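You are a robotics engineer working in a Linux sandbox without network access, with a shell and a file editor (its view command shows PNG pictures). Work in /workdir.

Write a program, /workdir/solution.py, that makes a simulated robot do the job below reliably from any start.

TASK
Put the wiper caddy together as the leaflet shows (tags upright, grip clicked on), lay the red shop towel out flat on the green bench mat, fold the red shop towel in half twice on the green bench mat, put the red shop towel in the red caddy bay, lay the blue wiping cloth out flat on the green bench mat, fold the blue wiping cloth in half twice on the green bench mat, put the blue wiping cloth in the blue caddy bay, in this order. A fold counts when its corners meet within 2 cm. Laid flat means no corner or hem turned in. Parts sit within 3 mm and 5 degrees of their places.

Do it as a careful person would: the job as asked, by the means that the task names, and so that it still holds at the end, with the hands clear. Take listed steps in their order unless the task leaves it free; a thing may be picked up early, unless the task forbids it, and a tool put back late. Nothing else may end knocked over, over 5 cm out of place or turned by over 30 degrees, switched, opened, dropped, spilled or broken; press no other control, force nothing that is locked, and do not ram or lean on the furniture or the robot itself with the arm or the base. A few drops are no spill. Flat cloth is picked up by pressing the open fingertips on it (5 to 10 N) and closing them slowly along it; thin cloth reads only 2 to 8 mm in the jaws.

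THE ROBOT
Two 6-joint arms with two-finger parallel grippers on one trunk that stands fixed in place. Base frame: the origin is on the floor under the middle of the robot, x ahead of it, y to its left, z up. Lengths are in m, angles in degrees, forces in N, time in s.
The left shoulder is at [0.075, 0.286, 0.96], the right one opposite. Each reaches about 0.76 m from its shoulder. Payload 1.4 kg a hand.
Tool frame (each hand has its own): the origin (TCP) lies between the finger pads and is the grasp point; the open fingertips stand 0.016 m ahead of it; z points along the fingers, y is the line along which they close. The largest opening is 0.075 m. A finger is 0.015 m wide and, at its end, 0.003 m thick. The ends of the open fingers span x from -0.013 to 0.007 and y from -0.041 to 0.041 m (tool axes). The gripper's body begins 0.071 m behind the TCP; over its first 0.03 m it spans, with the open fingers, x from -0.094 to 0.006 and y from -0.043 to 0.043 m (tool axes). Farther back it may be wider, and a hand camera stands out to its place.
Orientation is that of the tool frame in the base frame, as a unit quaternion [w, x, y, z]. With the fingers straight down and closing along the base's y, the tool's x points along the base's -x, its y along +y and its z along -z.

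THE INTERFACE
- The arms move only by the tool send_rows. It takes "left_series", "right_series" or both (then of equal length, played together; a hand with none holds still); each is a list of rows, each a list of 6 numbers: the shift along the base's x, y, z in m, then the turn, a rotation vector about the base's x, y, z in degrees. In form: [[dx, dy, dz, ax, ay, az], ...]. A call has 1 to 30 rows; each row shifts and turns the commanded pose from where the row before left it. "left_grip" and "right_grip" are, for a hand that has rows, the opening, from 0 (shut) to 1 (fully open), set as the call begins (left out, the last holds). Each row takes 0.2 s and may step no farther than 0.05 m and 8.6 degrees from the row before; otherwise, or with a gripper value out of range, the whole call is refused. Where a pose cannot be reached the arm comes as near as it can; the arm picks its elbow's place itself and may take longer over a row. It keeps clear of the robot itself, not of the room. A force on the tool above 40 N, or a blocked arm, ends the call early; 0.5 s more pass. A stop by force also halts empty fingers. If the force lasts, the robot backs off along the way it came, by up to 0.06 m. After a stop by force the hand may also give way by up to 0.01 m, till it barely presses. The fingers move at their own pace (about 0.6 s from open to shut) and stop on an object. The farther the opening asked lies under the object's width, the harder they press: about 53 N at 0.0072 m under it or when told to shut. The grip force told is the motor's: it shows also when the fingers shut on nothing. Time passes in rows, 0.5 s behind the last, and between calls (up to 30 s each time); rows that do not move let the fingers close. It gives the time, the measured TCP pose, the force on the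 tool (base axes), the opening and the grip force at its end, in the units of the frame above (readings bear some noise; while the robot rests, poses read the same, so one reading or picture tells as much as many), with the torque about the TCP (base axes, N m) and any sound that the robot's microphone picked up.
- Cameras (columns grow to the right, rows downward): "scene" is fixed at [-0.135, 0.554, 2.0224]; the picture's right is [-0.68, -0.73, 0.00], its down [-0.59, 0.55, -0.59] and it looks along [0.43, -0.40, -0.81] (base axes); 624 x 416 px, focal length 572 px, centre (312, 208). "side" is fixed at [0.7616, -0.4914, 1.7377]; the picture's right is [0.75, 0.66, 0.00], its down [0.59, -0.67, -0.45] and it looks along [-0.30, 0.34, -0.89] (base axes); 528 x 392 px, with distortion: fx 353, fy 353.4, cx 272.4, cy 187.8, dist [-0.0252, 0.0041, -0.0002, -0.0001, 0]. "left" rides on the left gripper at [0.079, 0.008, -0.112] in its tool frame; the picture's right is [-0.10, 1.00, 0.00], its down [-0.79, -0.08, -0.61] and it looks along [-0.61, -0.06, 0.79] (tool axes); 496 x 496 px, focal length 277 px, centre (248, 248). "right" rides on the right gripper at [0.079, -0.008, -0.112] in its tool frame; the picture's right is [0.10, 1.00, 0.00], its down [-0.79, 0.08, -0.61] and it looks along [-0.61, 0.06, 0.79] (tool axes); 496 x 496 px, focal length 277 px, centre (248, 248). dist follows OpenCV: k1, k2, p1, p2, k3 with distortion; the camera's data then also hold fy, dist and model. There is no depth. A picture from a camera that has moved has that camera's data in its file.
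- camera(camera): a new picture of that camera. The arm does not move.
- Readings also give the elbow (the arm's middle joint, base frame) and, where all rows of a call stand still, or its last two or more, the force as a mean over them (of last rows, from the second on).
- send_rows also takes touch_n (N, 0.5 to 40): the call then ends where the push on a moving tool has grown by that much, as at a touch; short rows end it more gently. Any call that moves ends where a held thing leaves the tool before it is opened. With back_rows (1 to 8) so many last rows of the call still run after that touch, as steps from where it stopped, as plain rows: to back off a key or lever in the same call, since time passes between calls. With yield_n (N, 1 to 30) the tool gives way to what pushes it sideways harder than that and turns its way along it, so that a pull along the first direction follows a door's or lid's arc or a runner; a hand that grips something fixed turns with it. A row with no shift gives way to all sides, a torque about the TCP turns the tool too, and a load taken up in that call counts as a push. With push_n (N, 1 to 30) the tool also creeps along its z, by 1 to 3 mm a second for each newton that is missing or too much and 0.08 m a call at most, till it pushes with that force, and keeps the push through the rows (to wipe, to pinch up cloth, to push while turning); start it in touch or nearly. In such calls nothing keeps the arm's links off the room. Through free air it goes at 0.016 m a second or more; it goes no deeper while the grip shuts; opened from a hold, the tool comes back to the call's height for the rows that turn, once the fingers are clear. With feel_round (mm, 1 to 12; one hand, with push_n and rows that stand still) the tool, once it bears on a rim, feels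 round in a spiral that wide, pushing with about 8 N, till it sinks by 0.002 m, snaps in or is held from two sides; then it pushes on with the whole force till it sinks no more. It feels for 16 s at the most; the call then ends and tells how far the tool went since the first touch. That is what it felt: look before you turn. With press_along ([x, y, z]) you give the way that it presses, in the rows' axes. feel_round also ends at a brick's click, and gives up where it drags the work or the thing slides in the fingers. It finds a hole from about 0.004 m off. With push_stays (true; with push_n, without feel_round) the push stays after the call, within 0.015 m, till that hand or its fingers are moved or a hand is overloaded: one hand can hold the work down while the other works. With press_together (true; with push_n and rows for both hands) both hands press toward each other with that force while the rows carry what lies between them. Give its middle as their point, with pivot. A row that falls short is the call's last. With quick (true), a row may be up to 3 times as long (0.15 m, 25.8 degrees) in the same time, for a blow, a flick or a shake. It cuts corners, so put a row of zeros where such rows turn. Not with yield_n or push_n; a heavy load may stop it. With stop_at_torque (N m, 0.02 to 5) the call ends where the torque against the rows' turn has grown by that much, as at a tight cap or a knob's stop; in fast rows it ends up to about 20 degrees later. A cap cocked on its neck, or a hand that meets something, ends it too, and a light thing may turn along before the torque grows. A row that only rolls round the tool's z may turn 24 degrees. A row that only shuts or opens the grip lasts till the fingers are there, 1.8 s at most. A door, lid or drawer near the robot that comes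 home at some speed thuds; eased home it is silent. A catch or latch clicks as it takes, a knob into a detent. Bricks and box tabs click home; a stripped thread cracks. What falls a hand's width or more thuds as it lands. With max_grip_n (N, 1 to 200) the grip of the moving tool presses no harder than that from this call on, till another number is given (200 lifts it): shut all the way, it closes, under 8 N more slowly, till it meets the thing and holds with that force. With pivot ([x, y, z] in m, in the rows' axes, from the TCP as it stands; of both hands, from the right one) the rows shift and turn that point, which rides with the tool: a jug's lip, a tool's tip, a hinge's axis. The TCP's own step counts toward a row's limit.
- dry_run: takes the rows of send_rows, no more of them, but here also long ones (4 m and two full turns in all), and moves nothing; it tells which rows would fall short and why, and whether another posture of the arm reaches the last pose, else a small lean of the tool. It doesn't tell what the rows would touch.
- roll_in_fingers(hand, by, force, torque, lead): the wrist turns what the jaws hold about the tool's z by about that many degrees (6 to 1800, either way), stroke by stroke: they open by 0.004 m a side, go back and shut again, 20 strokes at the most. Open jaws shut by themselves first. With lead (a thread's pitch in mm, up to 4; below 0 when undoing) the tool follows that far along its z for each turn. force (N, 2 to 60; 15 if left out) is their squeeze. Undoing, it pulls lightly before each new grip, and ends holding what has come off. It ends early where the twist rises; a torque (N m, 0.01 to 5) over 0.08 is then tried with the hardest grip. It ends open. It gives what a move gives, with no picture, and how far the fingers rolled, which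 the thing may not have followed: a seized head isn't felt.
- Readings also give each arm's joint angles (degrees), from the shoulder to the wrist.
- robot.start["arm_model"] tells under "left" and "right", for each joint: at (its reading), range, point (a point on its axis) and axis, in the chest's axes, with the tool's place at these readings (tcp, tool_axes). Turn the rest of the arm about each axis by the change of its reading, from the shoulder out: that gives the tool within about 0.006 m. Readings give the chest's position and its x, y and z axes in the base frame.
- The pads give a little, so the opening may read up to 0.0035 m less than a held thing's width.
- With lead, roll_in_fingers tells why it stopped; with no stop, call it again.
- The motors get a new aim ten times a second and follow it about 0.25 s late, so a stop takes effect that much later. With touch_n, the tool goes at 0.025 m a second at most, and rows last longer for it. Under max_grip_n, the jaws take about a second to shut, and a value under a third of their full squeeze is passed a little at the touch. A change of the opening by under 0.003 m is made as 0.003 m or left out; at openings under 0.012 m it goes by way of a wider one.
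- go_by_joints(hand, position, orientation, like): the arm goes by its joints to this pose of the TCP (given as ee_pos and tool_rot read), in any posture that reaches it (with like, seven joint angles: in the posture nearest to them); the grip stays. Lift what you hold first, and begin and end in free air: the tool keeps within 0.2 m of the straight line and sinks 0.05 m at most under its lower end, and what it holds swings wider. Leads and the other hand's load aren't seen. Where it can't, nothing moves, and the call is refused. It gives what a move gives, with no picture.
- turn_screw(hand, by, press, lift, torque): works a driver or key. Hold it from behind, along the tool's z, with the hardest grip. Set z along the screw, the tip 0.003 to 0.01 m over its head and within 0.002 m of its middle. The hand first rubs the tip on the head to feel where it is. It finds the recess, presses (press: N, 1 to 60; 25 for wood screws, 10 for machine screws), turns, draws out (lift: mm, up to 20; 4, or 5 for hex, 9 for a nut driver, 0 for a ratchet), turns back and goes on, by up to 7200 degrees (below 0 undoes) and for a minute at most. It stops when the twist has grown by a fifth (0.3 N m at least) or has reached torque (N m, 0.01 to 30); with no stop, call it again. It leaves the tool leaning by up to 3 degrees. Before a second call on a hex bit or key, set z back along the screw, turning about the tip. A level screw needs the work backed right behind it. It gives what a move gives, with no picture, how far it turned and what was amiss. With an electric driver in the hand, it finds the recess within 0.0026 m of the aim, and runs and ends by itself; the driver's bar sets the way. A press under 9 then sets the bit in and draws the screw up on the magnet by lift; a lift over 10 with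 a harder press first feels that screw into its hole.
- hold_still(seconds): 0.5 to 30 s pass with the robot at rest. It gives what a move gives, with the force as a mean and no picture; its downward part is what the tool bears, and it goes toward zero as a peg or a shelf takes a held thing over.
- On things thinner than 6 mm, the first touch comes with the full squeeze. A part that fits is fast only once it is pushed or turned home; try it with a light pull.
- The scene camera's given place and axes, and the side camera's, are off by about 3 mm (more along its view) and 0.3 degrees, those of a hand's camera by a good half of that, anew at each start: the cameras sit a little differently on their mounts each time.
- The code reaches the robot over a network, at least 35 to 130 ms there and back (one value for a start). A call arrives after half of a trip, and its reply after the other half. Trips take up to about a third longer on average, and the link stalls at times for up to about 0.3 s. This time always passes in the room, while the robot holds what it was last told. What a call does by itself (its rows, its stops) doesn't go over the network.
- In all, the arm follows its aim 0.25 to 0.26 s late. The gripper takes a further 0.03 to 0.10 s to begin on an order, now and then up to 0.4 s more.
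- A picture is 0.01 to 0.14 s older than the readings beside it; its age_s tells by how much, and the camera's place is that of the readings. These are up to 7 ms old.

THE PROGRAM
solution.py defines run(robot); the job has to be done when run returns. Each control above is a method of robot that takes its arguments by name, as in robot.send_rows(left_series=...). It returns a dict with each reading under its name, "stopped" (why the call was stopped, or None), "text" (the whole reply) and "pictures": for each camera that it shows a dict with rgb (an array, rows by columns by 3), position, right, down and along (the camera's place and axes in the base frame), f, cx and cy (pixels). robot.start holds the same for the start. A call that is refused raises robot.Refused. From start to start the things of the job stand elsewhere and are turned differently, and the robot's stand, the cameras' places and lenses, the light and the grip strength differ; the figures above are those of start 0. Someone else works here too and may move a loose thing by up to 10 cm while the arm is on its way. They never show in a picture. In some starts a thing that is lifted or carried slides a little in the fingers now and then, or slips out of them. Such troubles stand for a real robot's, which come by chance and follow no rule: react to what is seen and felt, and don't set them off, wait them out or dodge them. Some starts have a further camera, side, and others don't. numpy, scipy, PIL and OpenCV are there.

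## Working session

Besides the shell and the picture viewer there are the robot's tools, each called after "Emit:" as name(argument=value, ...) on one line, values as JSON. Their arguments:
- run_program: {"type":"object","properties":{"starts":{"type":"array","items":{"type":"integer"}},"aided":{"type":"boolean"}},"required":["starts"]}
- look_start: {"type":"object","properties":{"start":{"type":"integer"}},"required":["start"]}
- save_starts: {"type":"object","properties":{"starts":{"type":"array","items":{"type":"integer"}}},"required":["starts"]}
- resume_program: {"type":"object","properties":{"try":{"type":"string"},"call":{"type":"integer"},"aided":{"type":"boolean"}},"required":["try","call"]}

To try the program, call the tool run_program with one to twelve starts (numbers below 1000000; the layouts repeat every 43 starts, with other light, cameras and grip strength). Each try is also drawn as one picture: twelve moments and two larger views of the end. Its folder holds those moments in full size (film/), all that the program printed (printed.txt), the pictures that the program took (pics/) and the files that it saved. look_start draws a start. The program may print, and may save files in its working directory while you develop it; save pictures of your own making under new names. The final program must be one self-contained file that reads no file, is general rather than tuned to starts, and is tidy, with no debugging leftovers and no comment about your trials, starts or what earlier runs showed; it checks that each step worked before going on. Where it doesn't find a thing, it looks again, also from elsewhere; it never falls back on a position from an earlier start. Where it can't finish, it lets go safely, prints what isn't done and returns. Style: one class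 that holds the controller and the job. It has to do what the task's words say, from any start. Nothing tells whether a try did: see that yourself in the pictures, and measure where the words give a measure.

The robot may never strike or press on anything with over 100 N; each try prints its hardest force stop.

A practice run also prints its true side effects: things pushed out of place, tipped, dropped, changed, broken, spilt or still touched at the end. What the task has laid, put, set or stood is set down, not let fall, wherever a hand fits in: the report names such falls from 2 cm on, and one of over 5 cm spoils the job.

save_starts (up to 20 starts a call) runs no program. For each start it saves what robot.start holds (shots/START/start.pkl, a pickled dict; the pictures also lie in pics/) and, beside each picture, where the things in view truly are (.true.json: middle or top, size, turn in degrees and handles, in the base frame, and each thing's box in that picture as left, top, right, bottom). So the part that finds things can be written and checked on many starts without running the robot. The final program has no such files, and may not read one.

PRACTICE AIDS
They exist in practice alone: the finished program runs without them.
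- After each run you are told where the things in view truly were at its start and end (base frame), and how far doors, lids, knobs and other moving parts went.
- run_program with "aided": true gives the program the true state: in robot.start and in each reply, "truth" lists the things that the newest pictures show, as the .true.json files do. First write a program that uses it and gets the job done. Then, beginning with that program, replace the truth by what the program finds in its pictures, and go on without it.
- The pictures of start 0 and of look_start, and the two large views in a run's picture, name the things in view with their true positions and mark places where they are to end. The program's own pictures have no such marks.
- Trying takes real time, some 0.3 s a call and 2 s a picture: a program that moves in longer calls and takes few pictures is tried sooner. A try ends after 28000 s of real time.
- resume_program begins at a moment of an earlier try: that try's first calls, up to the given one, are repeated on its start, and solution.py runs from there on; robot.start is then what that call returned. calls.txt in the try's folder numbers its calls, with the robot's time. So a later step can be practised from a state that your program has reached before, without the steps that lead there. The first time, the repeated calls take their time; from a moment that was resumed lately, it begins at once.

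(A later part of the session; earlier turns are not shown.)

```bash
cd /workdir; for s in 8 9 0 1 3 19; do echo "=== $s"; grep -E "INSPECT|GRASP|LAST|INHAND|REPORT|DONE|ERR|STOP|MARK end" runs/018_start$s/dev.txt | cut -c1-230; done | head -220
```

```text
=== 8
INSPECT divider 0.5859538965103971 [-0.0601 -0.4667  0.006 ] 7.541452801447557
GRASP divider 0 0 0 0 0 0.02
LAST 0.6446957935458064
REPORT 45 divider true [-160.   99.    2.] yaw -83 tilt 0 caddy [-0.  0.]
INHAND divider [np.float64(0.5550150892868764), np.float64(0.5512995850615156)] (array([-2.4228,  0.0927,  2.9702]), array([-0.3886,  1.3954,  0.1773])) (array([-2.657 ,  0.2445,  3.1993]), array([-0.3123,  1.7061,  0.0936]))
REPORT 51 divider true [-4.  3. 72.] yaw 0 tilt 0 caddy [-0.  0.] belief [-3.3  1.3 74.2] [-0.3  1.7 -0.1]
REPORT 55 divider true [-1. -0. 56.] yaw 0 tilt 2 caddy [-0.  0.] belief [-1.9 -0.6 58. ] [-0.1  3.5  0.3]
REPORT 58 divider true [-1. -0. 31.] yaw 0 tilt 1 caddy [-0.  0.] belief [-1.2 -0.8 33.6] [-0.   0.7  0. ]
REPORT 61 divider true [-1.  1.  2.] yaw 0 tilt 1 caddy [-0.  0.] belief [-0.7 -0.8  3.4] [-0.4  0.6  0. ]
DONE divider True
REPORT 65 divider true [-1. -0.  0.] yaw 0 tilt 0 caddy [-0.  0.]
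66 fly 18r 3s t=80 | r [91.1, -233.9, 150.5] e[-99.9, -130.8, 0.2] F[-1.9, -0.6, -0.1] op 30.4/0  STOP None
68 fly 26r 2s t=81 | r [90.7, -231.9, 150.5] e[-91.2, -121.2, 1.5] F[-0.5, 1.1, -0.6] op 30.4/0  STOP None
INSPECT grip 0.6095985857345569 [ 0.2058 -0.1062  0.001 ] 60.28004056075133
GRASP grip 12 -8 0 0 0 0.039
70 fly 30r 3s t=83 | r [91.2, -231.9, 150.4] e[-107.8, -120.9, 84.2] F[-0.2, 0.3, -0.4] op 39.4/0 {'max_grip_n': 200} STOP None
LAST 0.55395607246768
72 take_part 26r 2s t=84 | r [91.3, -231.9, 150.2] e[-107.8, -121.0, 105.9] F[0.5, 0.0, -0.6] op 39.4/0  STOP None
73 move_on 32r 1s t=86 | r [91.3, -231.9, 150.2] e[-111.8, -123.2, 123.3] F[-1.0, -0.4, 0.5] op 39.4/0  STOP None
REPORT 76 grip true [ 197. -165.  -74.] yaw -30 tilt 0 caddy [-0.  0.]
79 fly 22r 6s t=94 | r [96.3, -127.0, 244.0] e[-5.2, -18.9, -14.5] F[-1.7, -0.3, -0.6] op 0.0/41  STOP None
87 fly 22r 4s t=107 | r [119.6, -194.7, 187.0] e[-70.2, -90.6, 36.4] F[-2.9, 0.0, -0.9] op 30.1/0  STOP None
89 fly 19r 2s t=108 | r [122.5, -188.2, 183.0] e[-57.8, -77.8, 33.8] F[-0.4, 0.4, -0.5] op 30.1/0  STOP None
INSPECT grip 0.6229831128638594 [ 0.2037 -0.1108  0.001 ] 60.53793693429638
GRASP grip 12 -8 0 0 0 0.039
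91 fly 23r 2s t=110 | r [123.3, -190.3, 183.7] e[-72.6, -74.7, 117.5] F[-0.4, 0.6, 0.3] op 39.1/0 {'max_grip_n': 200} STOP None
LAST 0.5640508741550805
93 take_part 22r 2s t=112 | r [123.3, -190.3, 183.8] e[-73.4, -76.1, 139.5] F[0.1, 0.6, 0.4] op 39.1/0  STOP None
94 move_on 30r 2s t=113 | r [123.3, -190.3, 183.8] e[-77.3, -78.2, 156.8] F[-1.3, -0.3, -0.9] op 39.1/0  STOP None
REPORT 97 grip true [ 197. -165.  -74.] yaw -30 tilt 0 caddy [-0.  0.]
100 fly 17r 4s t=120 | r [104.2, -124.5, 250.6] e[2.8, -16.0, -7.9] F[-0.5, -0.4, -0.9] op 0.0/42  STOP None
108 fly 22r 6s t=134 | r [122.5, -192.4, 181.8] e[-67.4, -88.3, 31.3] F[-0.3, 0.8, -0.1] op 30.1/0  STOP None
110 fly 19r 2s t=135 | r [122.3, -192.1, 181.7] e[-58.3, -81.0, 32.5] F[0.7, 0.3, 0.4] op 30.1/0  STOP None
INSPECT grip 0.6250891877345061 [ 0.2036 -0.111   0.001 ] 60.62618038057771
GRASP grip 12 -8 0 0 0 0.039
112 fly 23r 3s t=138 | r [122.1, -191.8, 181.9] e[-73.6, -76.4, 115.6] F[0.3, 0.4, 0.2] op 39.1/0 {'max_grip_n': 200} STOP None
LAST 0.5703015922846164
114 take_part 22r 2s t=139 | r [121.9, -191.7, 181.9] e[-74.6, -77.7, 137.6] F[-0.4, 0.0, 0.6] op 39.1/0  STOP None
115 move_on 30r 2s t=140 | r [121.9, -191.7, 181.8] e[-78.5, -79.8, 154.8] F[-1.0, -0.5, -0.8] op 39.1/0  STOP None
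REPORT 118 grip true [ 197. -165.  -74.] yaw -30 tilt 0 caddy [-0.  0.]
121 fly 19r 5s t=148 | r [103.9, -124.5, 249.3] e[2.7, -16.1, -9.2] F[-1.7, -0.5, -0.4] op 0.0/41  STOP None
129 fly 22r 5s t=162 | r [121.1, -191.7, 183.9] e[-68.5, -88.1, 33.4] F[-1.9, -0.3, 0.2] op 30.1/0  STOP None
131 fly 19r 2s t=164 | r [121.0, -191.8, 184.0] e[-59.4, -81.1, 34.8] F[-0.6, -0.1, -1.1] op 30.1/0  STOP None
INSPECT grip 0.6230191678214151 [ 0.2037 -0.1111  0.001 ] 60.66892351987223
GRASP grip 12 -8 0 0 0 0.039
133 fly 24r 2s t=166 | r [120.8, -191.4, 183.0] e[-75.0, -76.1, 116.9] F[-0.2, 0.3, -0.5] op 39.1/0 {'max_grip_n': 200} STOP None
LAST 0.5673497102592031
135 take_part 22r 2s t=168 | r [120.7, -191.4, 183.1] e[-75.8, -77.6, 138.8] F[-0.8, 0.0, -0.1] op 39.1/0  STOP None
136 move_on 30r 2s t=169 | r [120.7, -191.4, 183.1] e[-79.7, -79.8, 156.2] F[-1.2, 0.0, -0.6] op 39.1/0  STOP None
REPORT 139 grip true [ 197. -165.  -74.] yaw -30 tilt 0 caddy [-0.  0.]
142 fly 18r 4s t=177 | r [102.0, -124.7, 248.3] e[0.9, -16.5, -10.3] F[-1.4, 0.0, -0.3] op 0.0/42  STOP None
144 fly 16r 4s t=180 | r [116.0, -185.0, 251.9] e[-32.8, 144.9, -6.3] F[-1.9, -0.2, -1.1] op 0.0/42  STOP None
150 fly 22r 4s t=190 | r [117.4, -206.5, 187.3] e[-71.8, -101.9, 36.7] F[-0.6, -0.1, 0.2] op 30.1/0  STOP None
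152 fly 19r 2s t=191 | r [117.4, -206.5, 187.3] e[-62.7, -94.8, 38.0] F[0.3, 0.0, -0.8] op 30.1/0  STOP None
INSPECT grip 0.6269076498437737 [ 0.2037 -0.1106  0.001 ] 60.713273632016744
DONE grip None
REPORT 155 grip true [ 197. -165.  -74.] yaw -30 tilt 0 caddy [-0.  0.]
INSPECT red tag 0.4753580962456846 [ 0.1027 -0.4575  0.006 ] -0.09835280133367463
GRASP red tag 0 0 0 0 0 0.019
LAST 0.4585778101778969
REPORT 166 red tag true [ 161. -256.    3.] yaw 1 tilt 0 caddy [-0.  0.]
INHAND red tag [np.float64(0.4954438632582602), np.float64(0.4950445960488449)] (array([ 0.0784, -0.1955,  1.6645]), array([ 0.289 ,  0.0348, -0.5078])) (array([ 0.0652, -0.1948,  1.6889]), array([ 0.2833,  0.0725, -0.4959]))
REPORT 172 red tag true [ 1.  6. 54.] yaw 0 tilt 0 caddy [-0.  0.] belief [ 2.5  6.1 55.9] [ 0.2  0.2 -0.3]
REPORT 176 red tag true [ 4.  7. 42.] yaw 1 tilt 10 caddy [-0.  0.] belief [-2.8  5.6 45.1] [-0.2 10.6  0.3]
REPORT 179 red tag true [-1. -1. 19.] yaw 0 tilt 1 caddy [-0.  0.] belief [-1.3  0.2 20.2] [ 1.   0.5 -0.3]
REPORT 182 red tag true [-1.  0.  1.] yaw 0 tilt 1 caddy [-0.  0.] belief [-0.2  0.2  1.9] [-0.1  0.5 -0.1]
DONE red tag True
REPORT 186 red tag true [-1. -1.  1.] yaw 0 tilt 0 caddy [-0.  0.]
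INSPECT blue tag 0.5110057717971033 [ 0.1971 -0.49    0.006 ] -174.6747539123804
GRASP blue tag 27 0 0 0 180 0.019
LAST 0.5233753530296252
REPORT 197 blue tag true [  57. -290.    3.] yaw 7 tilt 0 caddy [-0.  0.]
INHAND blue tag [np.float64(0.4989485582674667), np.float64(0.49852403617965646)] (array([-0.6967,  0.8232,  2.7244]), array([ 0.5364, -0.4857, -0.0306])) (array([-0.602 ,  0.8405,  2.852 ]), array([ 0.5192, -0.624 ,  0.0116]))
REPORT 203 blue tag true [ 0.  7. 55.] yaw 0 tilt 1 caddy [-0.  0.] belief [-0.6  7.4 56. ] [0.6 0.1 0.3]
REPORT 207 blue tag true [ 4.  5. 42.] yaw 0 tilt 11 caddy [-0.  0.] belief [-2.8  5.4 45.2] [ 0.2 10.6 -0.2]
REPORT 210 blue tag true [ 1. -1. 16.] yaw 0 tilt 1 caddy [-0.  0.] belief [-0.   1.2 17.8] [0.2 0.4 0.2]
REPORT 213 blue tag true [ 1. -1.  1.] yaw 0 tilt 1 caddy [-0.  0.] belief [0.2 1.7 2.2] [ 1.1 -0.2 -0.1]
DONE blue tag True
REPORT 217 blue tag true [0. 0. 1.] yaw 0 tilt 0 caddy [-0.  0.]
### MARK end call 218 real 478 sim 254.3
=== 9
INSPECT divider 0.6225535098811833 [-0.0722 -0.4553  0.006 ] 7.139280591819509
GRASP divider 0 0 0 0 0 0.02
LAST 0.6349063196361724
REPORT 45 divider true [-150.  112.    2.] yaw -83 tilt 0 caddy [0. 0.]
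INHAND divider [np.float64(0.516743409064969), np.float64(0.5152396250227985)] (array([-2.7347, -0.6654,  3.2108]), array([0.0485, 0.3466, 0.4587])) (array([-2.9182, -0.5532,  3.389 ]), array([0.0303, 0.3854, 0.3687]))
REPORT 51 divider true [-1.  1. 71.] yaw 0 tilt 0 caddy [0. 0.] belief [-3.5  0.4 74.5] [0.3 1.  0.1]
REPORT 55 divider true [ 2.  1. 54.] yaw 0 tilt 3 caddy [0. 0.] belief [-1.5  0.4 57.2] [0.  3.5 0.1]
REPORT 58 divider true [10. -1. 42.] yaw 0 tilt 3 caddy [0. 0.] belief [ 8.2 -3.2 44.7] [-1.  -1.6  0.3]
INHAND divider [np.float64(0.5159650243582486), np.float64(0.5155362086023398)] (array([-3.7881, -0.3627,  3.3822]), array([-0.1282, -0.0416,  0.1665])) (array([-4.6381, -0.1641,  4.1081]), array([-0.0895,  0.579 ,  0.0055]))
REPORT 63 divider true [ 1. -1. 71.] yaw 0 tilt 1 caddy [0. 0.] belief [-0.3 -1.7 74.4] [-0.4 -0.   0.4]
REPORT 67 divider true [ 2.  2. 53.] yaw 0 tilt 3 caddy [0. 0.] belief [-2.5  0.9 56.8] [ 0.1  3.3 -0.1]
REPORT 70 divider true [ 1.  0. 31.] yaw 0 tilt 1 caddy [0. 0.] belief [-2.1 -1.3 34.2] [-0.3  1.2  0. ]
REPORT 73 divider true [-0. -0.  0.] yaw 0 tilt 0 caddy [0. 0.] belief [-1.2 -1.2  3.4] [-0.3  0.5  0. ]
DONE divider True
REPORT 77 divider true [-0. -0.  0.] yaw 0 tilt 0 caddy [0. 0.]
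78 fly 17r 5s t=88 | r [141.4, -124.0, 152.5] e[-10.6, -14.6, 3.2] F[2.7, -0.4, -0.2] op 30.5/0  STOP None
80 fly 18r 4s t=92 | r [149.5, -121.0, 147.6] e[-0.3, -7.0, -1.4] F[-2.5, -0.7, -0.5] op 30.5/0  STOP None
INSPECT grip 0.49362218641872896 [ 0.1805 -0.111   0.001 ] 3.6074433910386707
GRASP grip 24 4 0 0 0 0.039
82 fly 14r 3s t=94 | r [164.1, -120.5, 144.7] e[-4.1, -5.9, 78.8] F[-2.0, 0.4, -0.1] op 39.5/0 {'max_grip_n': 200} STOP None
LAST 0.5281407622789556
84 take_part 17r 2s t=97 | r [163.5, -123.7, 97.0] e[-6.1, -8.8, 52.2] F[-0.4, 0.7, 0.0] op 39.5/0  STOP None
85 move_on 18r 1s t=98 | r [163.6, -123.7, 97.1] e[-13.2, -10.6, 68.6] F[-0.6, -0.3, -0.6] op 39.5/0  STOP None
REPORT 88 grip true [ 194. -145.  -73.] yaw -88 tilt 2 caddy [0. 0.]
99 fly 20r 5s t=119 | r [141.6, -130.3, 157.4] e[-10.8, -20.4, 8.3] F[1.7, 0.2, 0.5] op 30.0/0  STOP None
101 fly 17r 3s t=122 | r [148.7, -120.2, 147.6] e[-2.2, -5.8, -1.1] F[-0.6, 0.3, 0.4] op 30.0/0  STOP None
INSPECT grip 0.4603519668575432 [ 0.1806 -0.111   0.001 ] 3.7152539195887764
GRASP grip 24 4 0 0 0 0.039
103 fly 14r 3s t=125 | r [164.0, -120.9, 146.0] e[-4.4, -6.1, 80.1] F[-0.8, 1.0, -0.5] op 39.0/0 {'max_grip_n': 200} STOP None
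LAST 0.523958908549633
105 take_part 17r 3s t=128 | r [163.5, -123.9, 94.1] e[-5.9, -8.5, 49.5] F[0.1, -0.1, -0.1] op 39.0/0  STOP None
106 move_on 17r 2s t=129 | r [163.5, -123.9, 93.9] e[-13.2, -10.2, 65.7] F[-0.3, -0.5, 0.2] op 39.0/0  STOP None
REPORT 109 grip true [ 194. -145.  -73.] yaw -88 tilt 2 caddy [0. 0.]
120 fly 20r 7s t=151 | r [141.3, -130.3, 156.3] e[-11.4, -20.4, 7.3] F[-0.7, 0.9, 0.6] op 30.0/0  STOP None
122 fly 17r 3s t=154 | r [143.6, -123.9, 148.4] e[-2.1, -7.1, 1.6] F[-0.6, -0.6, -0.5] op 30.0/0  STOP None
INSPECT grip 0.5094363066001187 [ 0.1813 -0.1108  0.001 ] 1.3866151560967297
GRASP grip 24 4 0 0 0 0.039
124 fly 14r 3s t=158 | r [162.3, -121.4, 147.1] e[-6.4, -7.7, 81.1] F[-1.4, -0.4, 0.2] op 39.0/0 {'max_grip_n': 200} STOP None
LAST 0.49349641466624783
126 take_part 17r 2s t=160 | r [162.9, -122.2, 100.1] e[-6.2, -6.9, 55.5] F[-0.2, 0.6, 0.6] op 39.0/0  STOP None
127 move_on 18r 2s t=161 | r [162.9, -122.2, 100.2] e[-13.5, -8.3, 71.9] F[-1.5, -0.1, -0.1] op 39.0/0  STOP None
REPORT 130 grip true [ 194. -145.  -73.] yaw -88 tilt 2 caddy [0. 0.]
141 fly 20r 6s t=184 | r [139.4, -129.4, 155.5] e[-13.0, -19.4, 6.6] F[-1.4, -0.5, 0.9] op 30.0/0  STOP None
143 fly 17r 4s t=187 | r [142.9, -123.0, 149.0] e[-2.4, -6.6, 2.3] F[-0.3, -0.1, -1.2] op 30.0/0  STOP None
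INSPECT grip 0.49992400263682873 [ 0.1813 -0.1106  0.001 ] 1.4271206845893873
GRASP grip 24 4 0 0 0 0.039
145 fly 17r 3s t=191 | r [164.1, -121.1, 148.3] e[-4.6, -6.9, 82.4] F[-1.7, 0.1, -0.3] op 39.0/0 {'max_grip_n': 200} STOP None
LAST 0.5129576751483855
147 take_part 17r 3s t=194 | r [163.7, -122.5, 96.7] e[-5.4, -7.5, 52.2] F[0.9, 0.5, 0.0] op 39.0/0  STOP None
148 move_on 18r 2s t=195 | r [163.7, -122.5, 96.8] e[-12.7, -8.9, 68.6] F[-0.5, -0.6, -0.1] op 39.0/0  STOP None
REPORT 151 grip true [ 194. -145.  -73.] yaw -88 tilt 2 caddy [0. 0.]
162 fly 20r 6s t=216 | r [142.2, -131.2, 157.6] e[-10.2, -21.3, 8.6] F[-0.4, -0.3, 0.6] op 30.0/0  STOP None
164 fly 17r 4s t=220 | r [142.2, -124.6, 148.9] e[-3.6, -7.0, 2.2] F[-3.7, -1.5, 0.5] op 30.0/0  STOP None
INSPECT grip 0.508299272913685 [ 0.1813 -0.1106  0.001 ] -178.6551875840273
DONE grip None
REPORT 167 grip true [ 194. -145.  -73.] yaw -88 tilt 2 caddy [0. 0.]
INSPECT red tag 0.5217166323830107 [ 0.0816 -0.4481  0.006 ] 179.67251204083163
GRASP red tag 3 0 0 0 180 0.019
LAST 0.42561826188656654
REPORT 178 red tag true [ 141. -245.    3.] yaw 0 tilt 0 caddy [0. 0.]
INHAND red tag [np.float64(0.37308082756958605), np.float64(0.3730038804090846)] (array([ 2.6087,  0.8341, -2.7859]), array([-0.2349, -1.9624, -0.1301])) (array([ 2.7221,  0.8349, -2.7784]), array([-0.2382, -2.0767, -0.1238]))
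REPORT 184 red tag true [ 3.  4. 64.] yaw 0 tilt 0 caddy [0. 0.] belief [ 4.2  3.4 57.3] [-0.1 -2.1 -0.1]
REPORT 188 red tag true [ 6.  6. 49.] yaw 0 tilt 12 caddy [0. 0.] belief [-2.8  5.2 43.9] [-0.2 10.6  0.2]
REPORT 191 red tag true [ 7. -1. 33.] yaw 0 tilt 1 caddy [0. 0.] belief [ 7.2  1.  26.2] [ 1.  -1.  -0.1]
REPORT 194 red tag true [ 6. -1. 33.] yaw 0 tilt 1 caddy [0. 0.] belief [ 7.8  0.6 25.4] [ 0.3 -1.4 -0.2]
DONE red tag True
REPORT 198 red tag true [-5.  0. 13.] yaw 0 tilt 45 caddy [0. 0.]
INSPECT blue tag 0.5194714531022235 [ 0.2843 -0.3865  0.006 ] 172.5663692299936
GRASP blue tag 45 0 0 0 180 0.019
LAST 0.47677236103854365
REPORT 209 blue tag true [ 147. -183.    4.] yaw -6 tilt 0 caddy [0. 0.]
INHAND blue tag [np.float64(0.40477971956014425), np.float64(0.40472216050930837)] (array([-0.8676,  1.3597,  1.7571]), array([-0.0224,  0.2782,  0.2837])) (array([-1.0847,  1.3586,  1.8323]), array([0.0276, 0.5096, 0.2876]))
REPORT 215 blue tag true [-2.  1. 61.] yaw 0 tilt 0 caddy [0. 0.] belief [-2.3  1.7 62.6] [-0.1  0.   0.5]
REPORT 219 blue tag true [ 4.  6. 40.] yaw 0 tilt 10 caddy [0. 0.] belief [-3.3  5.2 42.4] [-0.3 10.7  0. ]
REPORT 222 blue tag true [ 2. -1. 17.] yaw 0 tilt 1 caddy [0. 0.] belief [ 0.2  0.9 18.9] [0.5 0.8 0.2]
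REPORT 225 blue tag true [ 1. -1.  1.] yaw 0 tilt 0 caddy [0. 0.] belief [0.9 0.1 2.8] [0.3 0.2 0.2]
DONE blue tag True
REPORT 229 blue tag true [ 1. -1.  1.] yaw 0 tilt 0 caddy [0. 0.]
### MARK end call 230 real 513 sim 283.7
=== 0
INSPECT divider 0.6432083163576062 [-0.08   -0.4889  0.006 ] 154.11547483956267
GRASP divider 0 0 0 0 180 0.02
LAST 0.6426695592918137
REPORT 45 divider true [-183.  122.    2.] yaw 64 tilt 1 caddy [0. 0.]
INHAND divider [np.float64(0.5284350320316977), np.float64(0.5304603394022656)] (array([-3.1533, -0.5238,  4.0489]), array([-0.1927,  3.0604, -0.4536])) (array([-4.008 , -0.8551,  6.0553]), array([-0.3904,  4.264 , -0.2514]))
REPORT 51 divider true [-3.  2. 71.] yaw 0 tilt 0 caddy [0. 0.] belief [-6.5  0.5 74.8] [-0.2  3.7 -0.6]
REPORT 55 divider true [ 1.  0. 52.] yaw 0 tilt 0 caddy [0. 0.] belief [-2.2 -0.3 55.6] [-0.2  3.4 -0.1]
REPORT 58 divider true [10. -1. 39.] yaw 1 tilt 5 caddy [0. 0.] belief [ 7.7 -2.  41.7] [-0.5 -1.2  0.3]
INHAND divider [np.float64(0.5027420749155718), np.float64(0.5069754486041966)] (array([-1.2821, -0.9953,  1.6684]), array([-0.1868,  1.6177, -0.5181])) (array([-3.0331, -0.7825,  5.0602]), array([-0.1981,  3.5077, -0.5591]))
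REPORT 63 divider true [-1.  1. 70.] yaw 0 tilt 1 caddy [0. 0.] belief [-3.2 -0.2 71.1] [-0.3  1.6 -0.6]
REPORT 67 divider true [ 1.  0. 57.] yaw 0 tilt 1 caddy [0. 0.] belief [-1.5 -1.5 58.5] [-0.4  3.3 -0.1]
REPORT 70 divider true [-0. -0. 32.] yaw 0 tilt 1 caddy [0. 0.] belief [-2.4 -0.6 32.9] [ 0.2  1.3 -0.2]
REPORT 73 divider true [-0. -0.  1.] yaw 0 tilt 1 caddy [0. 0.] belief [-2.2 -1.2  1.8] [ 0.   1.1 -0.3]
DONE divider True
REPORT 77 divider true [-0. -0.  0.] yaw 0 tilt 0 caddy [0. 0.]
78 fly 11r 4s t=87 | r [239.8, -228.7, 152.1] e[-4.3, -0.5, 15.9] F[3.2, -0.3, 1.3] op 30.4/0  STOP None
80 fly 11r 1s t=88 | r [239.7, -229.3, 151.6] e[-1.2, 6.1, 17.1] F[0.8, 0.1, 0.2] op 30.4/0  STOP None
INSPECT grip 0.6871454326104856 [ 0.3031 -0.2317  0.001 ] 82.60852323967522
GRASP grip 48 0 -54 0.015 0 0.067
82 fly 15r 4s t=93 | r [239.8, -229.1, 150.7] e[-40.8, 29.6, 91.9] F[0.8, -0.4, 0.0] op 67.3/0 {'max_grip_n': 200} STOP None
LAST 0.6359202146381848
84 take_part 11r 1s t=94 | r [239.8, -229.1, 150.7] e[-42.0, 29.0, 113.3] F[0.9, 1.0, 0.3] op 67.3/0  STOP None
85 move_on 18r 1s t=95 | r [239.8, -229.1, 150.6] e[-53.8, 22.8, 125.5] F[-0.3, 0.5, -0.1] op 67.3/0  STOP None
REPORT 88 grip true [  71. -260.  -74.] yaw -8 tilt 0 caddy [0. 0.]
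91 fly 17r 5s t=103 | r [92.7, -119.7, 248.6] e[3.6, -5.5, -3.4] F[-1.5, -1.6, -1.3] op 0.0/41  STOP None
101 fly 11r 1s t=117 | r [241.0, -224.0, 151.4] e[0.5, 11.3, 16.8] F[-3.9, -0.6, -1.7] op 29.9/0  STOP None
INSPECT grip 0.6759872575405395 [ 0.3029 -0.2332  0.001 ] 82.69028348622807
GRASP grip 48 0 -54 0.015 0 0.067
103 fly 15r 6s t=124 | r [241.6, -224.7, 152.4] e[-38.7, 35.0, 93.6] F[0.5, -1.0, 0.3] op 67.1/0 {'max_grip_n': 200} STOP None
LAST 0.6300872024346594
105 take_part 11r 1s t=124 | r [241.7, -224.6, 152.5] e[-39.8, 35.0, 114.9] F[-0.6, -0.1, 0.1] op 67.1/0  STOP None
106 move_on 18r 1s t=125 | r [241.7, -224.6, 152.5] e[-51.5, 28.7, 127.2] F[-0.9, 0.4, 0.4] op 67.1/0  STOP None
REPORT 109 grip true [  71. -260.  -74.] yaw -8 tilt 0 caddy [0. 0.]
112 fly 15r 3s t=133 | r [93.8, -119.7, 252.2] e[4.7, -5.3, 0.2] F[-1.0, -1.6, -1.4] op 0.0/40  STOP None
122 fly 11r 1s t=147 | r [240.7, -225.7, 145.1] e[0.1, 9.8, 10.6] F[0.9, 0.1, -0.2] op 29.9/0  STOP None
INSPECT grip 0.6585428027797191 [ 0.3026 -0.2333  0.001 ] 82.83285622488675
GRASP grip 48 0 -54 0.015 0 0.067
124 fly 14r 7s t=154 | r [241.0, -225.1, 151.7] e[-39.1, 33.3, 93.0] F[-1.3, -0.4, -1.0] op 67.1/0 {'max_grip_n': 200} STOP None
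LAST 0.627376513327372
126 take_part 11r 1s t=156 | r [241.1, -225.2, 151.8] e[-40.3, 34.5, 114.4] F[0.1, 0.4, -0.8] op 67.1/0  STOP None
127 move_on 18r 1s t=156 | r [241.1, -225.2, 151.8] e[-52.0, 28.4, 126.7] F[-0.1, -0.7, -0.1] op 67.1/0  STOP None
REPORT 130 grip true [  71. -260.  -74.] yaw -8 tilt 0 caddy [0. 0.]
133 fly 15r 4s t=164 | r [93.3, -120.7, 251.9] e[4.1, -6.1, -0.0] F[-1.1, -2.3, -0.6] op 0.0/41  STOP None
143 fly 11r 1s t=178 | r [241.0, -228.5, 145.9] e[0.5, 7.0, 11.4] F[-1.9, 0.7, -0.9] op 29.9/0  STOP None
INSPECT grip 0.6558335107512956 [ 0.3024 -0.234   0.001 ] 82.67449354763949
GRASP grip 48 0 -54 0.015 0 0.067
145 fly 15r 6s t=185 | r [242.5, -228.5, 150.7] e[-37.5, 32.1, 91.8] F[-1.1, -0.6, -0.1] op 67.1/0 {'max_grip_n': 200} STOP None
LAST 0.6219543619450397
147 take_part 11r 1s t=186 | r [242.5, -228.5, 150.8] e[-38.8, 31.7, 113.3] F[-1.4, -0.1, 0.6] op 67.1/0  STOP None
148 move_on 18r 1s t=187 | r [242.5, -228.5, 150.8] e[-50.5, 25.5, 125.6] F[-1.5, -0.5, -0.4] op 67.1/0  STOP None
REPORT 151 grip true [  71. -260.  -74.] yaw -8 tilt 0 caddy [0. 0.]
154 fly 15r 4s t=194 | r [92.7, -119.9, 250.6] e[3.6, -5.3, -1.2] F[-2.6, -2.2, -2.1] op 0.0/41  STOP None
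INSPECT grip 0.6063337856531157 [ 0.3012 -0.2323  0.001 ] 82.2001071399345
DONE grip None
REPORT 167 grip true [  71. -260.  -74.] yaw -8 tilt 0 caddy [0. 0.]
INSPECT red tag 0.42971646327277496 [ 0.0813 -0.4839  0.006 ] 165.81956259722585
GRASP red tag 6 0 0 0 180 0.019
LAST 0.4367157679476271
```

```bash
cd /workdir && for s in 8 9 0 1 3 19; do echo "=== $s"; grep -h ">>" runs/018_start$s/dev.txt | sed 's/[0-9.]\+/N/g' | sort | uniq -c | sort -rn | head -5 | cut -c1-330; done; grep -A1 -m2 "STOP" runs/018_start8/dev.txt | cut -c1-500; grep -B12 -m1 "STOP" runs/018_start8/dev.txt | cut -c1-250 | head -5;  grep -E "fly.*\| l" runs/018_start8/dev.txt | cut -c1-250
```

```text
=== 8
     27     >> ['right hand out of reach, approached as far as the arm can: row N (row N: the arm would meet the other arm; short by N m and N degrees)']
=== 9
     22     >> ['right hand out of reach, approached as far as the arm can: row N (row N: the arm would meet the other arm; short by N m and N degrees)']
=== 0
     21     >> ['right hand out of reach, approached as far as the arm can: row N (row N: the arm would meet the other arm; short by N m and N degrees)']
=== 1
     22     >> ['right hand out of reach, approached as far as the arm can: row N (row N: the arm would meet the other arm; short by N m and N degrees)']
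      1     >> ['heard: thud', 'stopped in row N (right hand): the held thing left the tool; the commanded pose is now the measured one']
=== 3
     82     >> ['right hand out of reach, approached as far as the arm can: row N (row N: the arm would meet the other arm; short by N m and N degrees)']
=== 19
     23     >> ['right hand out of reach, approached as far as the arm can: row N (row N: the arm would meet the other arm; short by N m and N degrees)']
66 fly 18r 3s t=80 | r [91.1, -233.9, 150.5] e[-99.9, -130.8, 0.2] F[-1.9, -0.6, -0.1] op 30.4/0  STOP None
    >> ['right hand out of reach, approached as far as the arm can: row 5 (row 5: the arm would meet the other arm; short by 0.023 m and 6.0 degrees)']
--
68 fly 26r 2s t=81 | r [90.7, -231.9, 150.5] e[-91.2, -121.2, 1.5] F[-0.5, 1.1, -0.6] op 30.4/0  STOP None
    >> ['right hand out of reach, approached as far as the arm can: row 2 (row 2: the arm would meet the other arm; short by 0.01 m and 7.0 degrees)']
52 fit_in 2r 2s t=68 | r [38.4, -301.5, 143.4] e[-2.5, -0.3, -1.7] F[-3.1, 0.6, -1.3] op 4.7/54  
53 move_on 1r 1s t=68 | r [41.3, -301.1, 140.5] e[-1.9, -0.1, -0.2] F[0.3, -0.2, 0.4] op 4.7/54  
REPORT 55 divider true [-1. -0. 56.] yaw 0 tilt 2 caddy [-0.  0.] belief [-1.9 -0.6 58. ] [-0.1  3.5  0.3]
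56 move_on 11r 5s t=71 | r [41.6, -304.2, 116.3] e[-1.3, -1.0, -0.6] F[0.3, 0.0, -0.2] op 4.7/54  
REPORT 58 divider true [-1. -0. 31.] yaw 0 tilt 1 caddy [-0.  0.] belief [-1.2 -0.8 33.6] [-0.   0.7  0. ]
47 fly 20r 10s t=66 | r [39.0, -305.3, 157.1] e[-0.4, 0.1, 0.5] F[-0.8, 0.4, 0.4] op 4.7/54 | l [-65.7, -164.1, 235.8] e[1.1, -1.3, 6.7] F[1.1, -3.1, 1.4] op 75.0/0  
168 fly 12r 6s t=209 | r [-55.9, -195.5, 127.8] e[1.4, 5.6, -3.7] F[0.9, 1.0, -0.2] op 3.1/54 | l [-110.5, -89.7, 198.8] e[-1.2, 0.7, -1.6] F[-1.1, 1.2, -0.3] op 75.0/0  
199 fly 13r 5s t=238 | r [137.6, -195.1, 122.9] e[0.7, 6.3, -4.6] F[-0.9, -0.3, -0.3] op 3.1/54 | l [92.3, -89.1, 199.9] e[1.2, 0.6, -0.5] F[-1.2, 1.0, -0.7] op 75.0/0  
218 fly 18r 5s t=254 | l [-119.4, 488.7, 247.1] e[-0.0, 0.5, -2.8] F[-1.6, 0.6, -0.5] op 75.0/0 | r [-120.0, -384.5, 243.5] e[-1.6, 2.5, -6.3] F[-0.1, -0.3, 0.1] op 16.1/0  
```

```bash
cd /workdir && for s in 0 1 3 19; do echo "=== $s"; grep -E "INSPECT|GRASP|LAST|INHAND|REPORT|DONE|ERR|MARK end" runs/018_start$s/dev.txt | grep -v "grip" | sed 's/np.float64//g; s/array//g; s/caddy \[-\?0\. \+-\?0\.\]//' | cut -c1-170 | awk -v s=$s '(s!=0)|| /tag/'; done | grep -v LAST
```

```text
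=== 0
INSPECT red tag 0.42971646327277496 [ 0.0813 -0.4839  0.006 ] 165.81956259722585
GRASP red tag 6 0 0 0 180 0.019
REPORT 178 red tag true [ 139. -282.    3.] yaw -14 tilt 0 
INHAND red tag [(0.40408842640852527), (0.4042007209568011)] (([-2.7745,  0.0601, -3.952 ]), ([ 0.0062,  0.155 , -0.382 ])) (([-2.9344,  0.0287, -4.1294]), ([-0.0033,  0.
REPORT 184 red tag true [-4.  2. 60.] yaw 0 tilt 1  belief [-3.1  3.2 56.6] [ 0.9 -0.  -0.6]
REPORT 188 red tag true [ 4.  6. 46.] yaw 0 tilt 10  belief [-3.9  4.8 43.1] [-0.  10.9 -0.1]
REPORT 191 red tag true [ 7. -1. 32.] yaw 0 tilt 1  belief [ 7.3 -0.3 27.8] [ 0.3 -1.   0. ]
INHAND red tag [(0.411364104015553), (0.4119552998242974)] (([-2.8075,  0.3309, -2.154 ]), ([ 0.3126,  0.1901, -0.4702])) (([-3.1874,  0.3124, -2.1114]), ([ 0.3724,  0.80
REPORT 196 red tag true [-4.  4. 60.] yaw 0 tilt 1  belief [-3.1  4.7 57.7] [ 0.9 -0.  -0.5]
REPORT 200 red tag true [ 4.  7. 44.] yaw 0 tilt 10  belief [-3.8  6.2 43.1] [-0.1 10.8 -0. ]
REPORT 203 red tag true [-1. -1. 22.] yaw 0 tilt 0  belief [-0.5 -0.3 19.9] [ 0.7  0.3 -0.2]
REPORT 206 red tag true [-2.  0.  1.] yaw 0 tilt 0  belief [-1.8  0.5 -1.5] [ 0.1 -0.1 -0.3]
DONE red tag True
REPORT 210 red tag true [-1.  0.  1.] yaw 0 tilt 0 
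INSPECT blue tag 0.48020583086914626 [ 0.2609 -0.4567  0.006 ] 0.14037973081005956
GRASP blue tag 42 0 0 0 0 0.019
REPORT 221 blue tag true [ 120. -255.    3.] yaw 1 tilt 0 
INHAND blue tag [(0.4078528929781928), (0.4124030144871164)] (([-1.0715,  1.8038, -1.256 ]), ([ 0.7442, -0.6138, -0.6311])) (([-1.5374,  1.8367, -1.7217]), ([ 0.6537, -0.
REPORT 227 blue tag true [-3.  5. 60.] yaw 0 tilt 1  belief [-2.1  5.3 58.6] [ 1.2 -0.5 -0.2]
REPORT 231 blue tag true [ 2.  5. 46.] yaw 1 tilt 11  belief [-4.4  6.1 44.7] [-0.  10.6  0.1]
REPORT 234 blue tag true [ 1. -1. 21.] yaw 0 tilt 1  belief [ 0.7  0.2 19.3] [0.8 0.3 0. ]
REPORT 237 blue tag true [-0.  0.  6.] yaw 0 tilt 0  belief [0.5 1.5 4.1] [ 0.3 -0.1 -0.2]
DONE blue tag True
REPORT 241 blue tag true [-0. -1.  1.] yaw 0 tilt 0 
=== 1
INSPECT divider 0.6211284419568455 [-0.0566 -0.4587  0.006 ] -0.43171842508552977
GRASP divider 0 0 0 0 0 0.02
REPORT 45 divider true [-154.   97.    2.] yaw -90 tilt 0 
INHAND divider [(0.5272705708363634), (0.5431238113272017)] (([-2.102 ,  0.095 ,  3.7062]), ([-0.2029,  2.2453,  0.1202])) (([-7.3092, -0.3613,  7.3507]), ([-0.2362,  3.4
REPORT 51 divider true [-5.  2. 70.] yaw 0 tilt 0  belief [-6.1  1.2 73.6] [-0.   2.7 -0.1]
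REPORT 55 divider true [-2.  1. 53.] yaw 0 tilt 1  belief [-2.5  0.4 56.4] [-0.   3.3  0.2]
REPORT 58 divider true [-0. -0. 30.] yaw 0 tilt 1  belief [-0.2 -0.4 33.1] [0.  1.1 0. ]
REPORT 61 divider true [-1. -0.  3.] yaw 0 tilt 2  belief [-0.9 -0.5  5.2] [-0.2  0.7  0.1]
DONE divider True
REPORT 65 divider true [-1. -0.  0.] yaw 0 tilt 0 
INSPECT red tag 0.52112082838537 [ 0.0999 -0.4998  0.006 ] 30.280843700300846
GRASP red tag -3 0 5 0 180 0.019
REPORT 166 red tag true [ 157. -298.    3.] yaw 36 tilt 0 
INHAND red tag [(0.09259762307066322), (0.09662939902749518)] (([-4.8911,  0.9051, -1.64  ]), ([-0.4247, -2.1264, -0.2122])) (([-7.2572,  0.3432,  4.6539]), ([-0.3525, -1
INHAND red tag [(0.1683765112848708), (0.17320907306233144)] (([ 5.3368,  1.7249, -7.3316]), ([ 0.0675,  3.8546, -0.0037])) (([ 5.6653, -0.7322, -9.3679]), ([-0.0758,  5.
DONE red tag False
REPORT 177 red tag true [  88. -126.   -4.] yaw 0 tilt 90 
INSPECT blue tag 0.5414563877568707 [ 0.2348 -0.488   0.006 ] -4.559105335597464
GRASP blue tag 39 0 0 0 0 0.019
REPORT 188 blue tag true [  96. -288.    3.] yaw -5 tilt 0 
INHAND blue tag [(0.4313374502781736), (0.4300236459169359)] (([ 0.4609,  2.0132, -5.5735]), ([ 0.2494, -0.5029,  0.1063])) (([ 0.4866,  1.9649, -5.636 ]), ([ 0.2078, -0.
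REPORT 194 blue tag true [-2.  0. 59.] yaw 0 tilt 0  belief [-2.   0.1 53.1] [ 0.4 -0.4  0.3]
REPORT 198 blue tag true [ 5.  4. 49.] yaw 0 tilt 11  belief [-2.4  5.6 44.7] [-0.2 10.5  0.3]
REPORT 201 blue tag true [ 2. -1. 32.] yaw 0 tilt 0  belief [ 2.2  1.4 26.5] [ 0.8 -0.2 -0. ]
REPORT 204 blue tag true [ 1. -1. 14.] yaw 0 tilt 0  belief [ 1.9  0.1 20.3] [ 0.2 -0.7 -0.1]
DONE blue tag True
REPORT 208 blue tag true [ 1. -1.  1.] yaw 0 tilt 0 
### MARK end call 209 real 455 sim 253.7
=== 3
INSPECT divider 0.5923119377092316 [-0.0656 -0.461   0.006 ] 176.15604112973145
GRASP divider 0 0 0 0 180 0.02
REPORT 45 divider true [-157.  105.    2.] yaw 86 tilt 1 
INHAND divider [(0.4948706600879129), (0.5145793122913593)] (([-3.0046,  0.0693,  3.4878]), ([-0.6098,  1.1049,  0.3234])) (([-5.0149,  0.3587,  7.0047]), ([-0.8248,  3.9
REPORT 51 divider true [-5.  2. 71.] yaw 0 tilt 0  belief [-5.8 -0.  74.8] [-0.4  1.4  0.3]
REPORT 55 divider true [ 1.  2. 52.] yaw 0 tilt 2  belief [-2.   1.  55.3] [-0.   3.6  0.3]
REPORT 58 divider true [-0. -0. 31.] yaw 0 tilt 0  belief [-1.4 -1.1 34.3] [-0.2  0.9  0.1]
REPORT 61 divider true [-1. -0.  1.] yaw 0 tilt 1  belief [-2.6 -1.4  3.4] [-0.6  0.7  0. ]
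DONE divider True
REPORT 65 divider true [-1. -0.  0.] yaw 0 tilt 0 
INSPECT red tag 0.03581646788631734 [ 0.3793 -0.0691  0.006 ] 118.91067787996991
INSPECT red tag 0.03509703855850253 [ 0.3874 -0.0621  0.006 ] 69.76767239575926
INSPECT red tag 0.05692244293211988 [ 0.3761 -0.0706  0.006 ] 106.01182010496532
INSPECT red tag 0.15014853485646318 [0.3579 0.0979 0.006 ] 37.140371833465686
ERR the red tag is not to be found standing on the bench
INSPECT blue tag 0.16922535063175698 [ 0.443  -0.0045  0.006 ] 43.74919020905021
INSPECT blue tag 0.1695402167678081 [ 0.4431 -0.0043  0.006 ] 43.87885855977473
INSPECT blue tag 0.15234753331576362 [ 0.4349 -0.0088  0.006 ] 44.22376580355356
INSPECT blue tag 0.15084712535855915 [ 0.3501 -0.042   0.006 ] 38.484801661966664
ERR the blue tag is not to be found standing on the bench
### MARK end call 236 real 435 sim 212.1
=== 19
INSPECT divider 0.49939608828950083 [-0.0664 -0.4959  0.006 ] 165.1774591014351
GRASP divider 0 0 0 0 180 0.02
REPORT 45 divider true [-190.  106.    2.] yaw 75 tilt 0 
INHAND divider [(0.5077349227349272), (0.5238741821105003)] (([-3.1979, -1.1469,  5.1621]), ([ 0.1199,  0.4577, -0.5887])) (([-5.1169, -1.2512,  8.622 ]), ([-0.1507,  3.1
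REPORT 51 divider true [-0. -0. 72.] yaw 0 tilt 1  belief [-3.1  0.5 76.2] [ 0.5  0.9 -0.6]
REPORT 55 divider true [ 3.  0. 53.] yaw 1 tilt 3  belief [-2.   0.4 57.2] [0.  3.3 0.2]
REPORT 58 divider true [11. -3. 43.] yaw 0 tilt 2  belief [ 8.6 -3.8 46.2] [-1.  -1.5 -0.1]
INHAND divider [(0.49134293651156813), (0.49849767989819876)] (([-2.246 , -1.2009,  5.0275]), ([ 0.0994,  0.3795, -0.3863])) (([-4.5035, -1.055 ,  8.1939]), ([-0.0574,  2
REPORT 63 divider true [-1. -2. 73.] yaw 0 tilt 0  belief [-2.9 -2.1 77.6] [ 0.   0.5 -0.4]
REPORT 67 divider true [ 2.  0. 54.] yaw 0 tilt 3  belief [-1.7 -0.3 57.5] [ 0.1  3.3 -0.2]
REPORT 70 divider true [ 1.  0. 30.] yaw 0 tilt 1  belief [-0.7  0.1 33.9] [-0.2  0.8  0.1]
REPORT 73 divider true [-0. -0.  0.] yaw 0 tilt 0  belief [-1.3  0.2  3.4] [0.2 0.3 0. ]
DONE divider True
REPORT 77 divider true [-0. -0.  0.] yaw 0 tilt 0 
INSPECT red tag 0.45345066713081933 [ 0.0863 -0.5025  0.006 ] 8.82997909419248
GRASP red tag 6 0 0 0 0 0.019
REPORT 178 red tag true [ 145. -300.    3.] yaw 9 tilt 0 
INHAND red tag [(0.428679045880196), (0.428721657845315)] (([-0.1176,  1.526 , -0.9405]), ([ 0.1335, -0.531 , -0.7418])) (([-0.086 ,  1.5171, -0.9716]), ([ 0.1527, -0.643
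REPORT 184 red tag true [-0.  2. 57.] yaw 0 tilt 1  belief [ 1.4  1.9 56.8] [ 0.7 -0.5 -0.5]
REPORT 188 red tag true [ 4.  5. 42.] yaw 1 tilt 11  belief [-4.3  4.6 42.5] [-0.2 10.8  0. ]
REPORT 191 red tag true [-0. -1. 22.] yaw 1 tilt 1  belief [ 0.9 -0.3 21.7] [ 0.6  0.4 -0.1]
REPORT 194 red tag true [-1. -1.  1.] yaw 1 tilt 1  belief [ 0.3 -0.2  0.4] [ 0.3  0.1 -0.1]
DONE red tag True
REPORT 198 red tag true [-1.  0.  1.] yaw 1 tilt 0 
INSPECT blue tag 0.4717605843726374 [ 0.1963 -0.4999  0.006 ] 161.8299638445508
GRASP blue tag 30 0 0 0 180 0.019
REPORT 209 blue tag true [  58. -297.    3.] yaw -18 tilt 0 
INHAND blue tag [(0.40598473238784294), (0.4057864025577852)] (([ 0.5282,  3.8542, -3.8754]), ([ 0.3598, -1.3707, -0.237 ])) (([ 0.7977,  3.8533, -3.9621]), ([ 0.3536, -1
REPORT 215 blue tag true [-0.  1. 60.] yaw 0 tilt 0  belief [ 1.4  1.7 56.4] [ 0.4 -1.6 -0. ]
REPORT 219 blue tag true [ 5.  4. 45.] yaw 0 tilt 12  belief [-3.1  5.5 43.3] [ 0.1 10.5  0.1]
REPORT 222 blue tag true [ 2. -1. 20.] yaw 0 tilt 2  belief [ 0.8  2.4 17.7] [1.1 0.4 0.1]
REPORT 225 blue tag true [ 2. -1.  2.] yaw 0 tilt 2  belief [ 0.7  1.  -1. ] [ 0.6  0.2 -0. ]
DONE blue tag True
REPORT 229 blue tag true [ 1. -1.  1.] yaw 0 tilt 0 
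### MARK end call 230 real 493 sim 269.3
```

```bash
cd /workdir && awk '/GRASP red tag/,/DONE red tag/' runs/018_start1/dev.txt | cut -c1-260; cat runs/018_start1/printed.txt | head; ls runs/018_start1; grep -rh "left the tool" runs/*/dev.txt | wc -l; grep -rl "left the tool" runs/*/dev.txt
```

```text
GRASP red tag -3 0 5 0 180 0.019
160 fly 21r 6s t=206 | r [99.0, -500.7, 115.3] e[0.6, -0.1, 0.4] F[0.4, -0.5, 1.3] op 18.9/0 {'max_grip_n': 200} 
161 look right support 70 innov [-0.4  0.9 -0.4] [ 0.03 -0.12 -0.02] caddy [  41.4 -304.7] 0.20
LAST 0.39103530865747194
162 take_part 2r 1s t=208 | r [97.7, -499.9, 93.7] e[-0.9, 0.4, 0.8] F[0.4, -0.2, 0.1] op 18.9/0  
163 move_on 3r 1s t=209 | r [99.3, -500.8, 74.1] e[-0.9, -0.3, -0.1] F[1.8, -1.0, 0.7] op 18.9/0  
164 take_part 1r 2s t=210 | r [99.4, -500.7, 73.1] e[-0.5, 0.6, -1.2] F[0.1, -0.1, -0.1] op 3.0/54  
REPORT 166 red tag true [ 157. -298.    3.] yaw 36 tilt 0 caddy [0. 0.]
167 take_part 4r 2s t=211 | r [99.0, -499.2, 101.4] e[-0.9, 2.7, -7.9] F[-2.8, 1.7, -0.8] op 3.0/54  
### MARK taken call 167 real 370 sim 211.3
168 fly 23r 7s t=216 | r [-29.4, -250.3, 186.0] e[27.4, -46.6, 56.8] F[1.9, 0.8, 0.0] op 0.0/42 | l [-99.3, -103.8, 204.0] e[6.6, -13.2, 3.7] F[0.1, -1.7, 0.3] op 75.1/0  STOP stopped in row 18 (right hand): the held thing left the tool; the commanded pose is 
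    >> ['heard: thud', 'stopped in row 18 (right hand): the held thing left the tool; the commanded pose is now the measured one']
169 look left support 195 innov [-2.   2.4 -4.6] [ 0.4   0.16 -0.69] caddy [  40.7 -303.7] 0.02
170 look right support 315 innov [ 0.5  0.1 -0.2] [ 0.08 -0.01 -0.08] caddy [  39.8 -304.5] 0.01
INHAND red tag [np.float64(0.09259762307066322), np.float64(0.09662939902749518)] (array([-4.8911,  0.9051, -1.64  ]), array([-0.4247, -2.1264, -0.2122])) (array([-7.2572,  0.3432,  4.6539]), array([-0.3525, -1.8686, -0.0661]))
171 fly 7r 3s t=218 | r [-56.8, -203.5, 131.4] e[1.2, -1.5, 2.2] F[0.2, -0.6, 0.5] op 0.0/41 | l [-107.4, -90.7, 198.8] e[0.1, -0.4, -1.8] F[0.4, -0.9, 0.2] op 75.1/0  
172 look left support 198 innov [-0.7  1.7 -1.5] [ 0.31  0.05 -0.26] caddy [  39.4 -303.6] -0.01
173 look right support 416 innov [-0.5  0.2  0.6] [ 0.18 -0.05 -0.14] caddy [  39.2 -304.4] 0.02
INHAND red tag [np.float64(0.1683765112848708), np.float64(0.17320907306233144)] (array([ 5.3368,  1.7249, -7.3316]), array([ 0.0675,  3.8546, -0.0037])) (array([ 5.6653, -0.7322, -9.3679]), array([-0.0758,  5.3924, -0.3626]))
174 assemble 1r 1s t=219 | r [-57.4, -203.1, 131.0] e[0.8, -1.1, 1.7] F[1.1, 0.3, -0.4] op 15.9/0  
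175 assemble 4r 1s t=220 | r [-58.2, -203.3, 187.1] e[-0.3, -1.4, -2.3] F[1.1, 0.6, -0.3] op 15.9/0  
DONE red tag False
calls.txt
dev.txt
film
film.png
im
log.pkl
pics
printed.txt
solution.py
st
views.pkl
88
runs/008_start0/dev.txt
runs/008_start2/dev.txt
runs/008_start4/dev.txt
runs/008_start5/dev.txt
runs/008_start7/dev.txt
runs/010_start9/dev.txt
runs/012_start1/dev.txt
runs/012_start2/dev.txt
runs/012_start3/dev.txt
runs/012_start6/dev.txt
runs/012_start7/dev.txt
runs/012_start9/dev.txt
runs/015_start12/dev.txt
runs/015_start16/dev.txt
runs/015_start18/dev.txt
runs/015_start19/dev.txt
runs/015_start22/dev.txt
runs/015_start23/dev.txt
runs/016_start0/dev.txt
runs/016_start11/dev.txt
runs/016_start3/dev.txt
runs/016_start4/dev.txt
runs/016_start5/dev.txt
runs/016_start7/dev.txt
runs/016_start9/dev.txt
runs/018_start1/dev.txt
```

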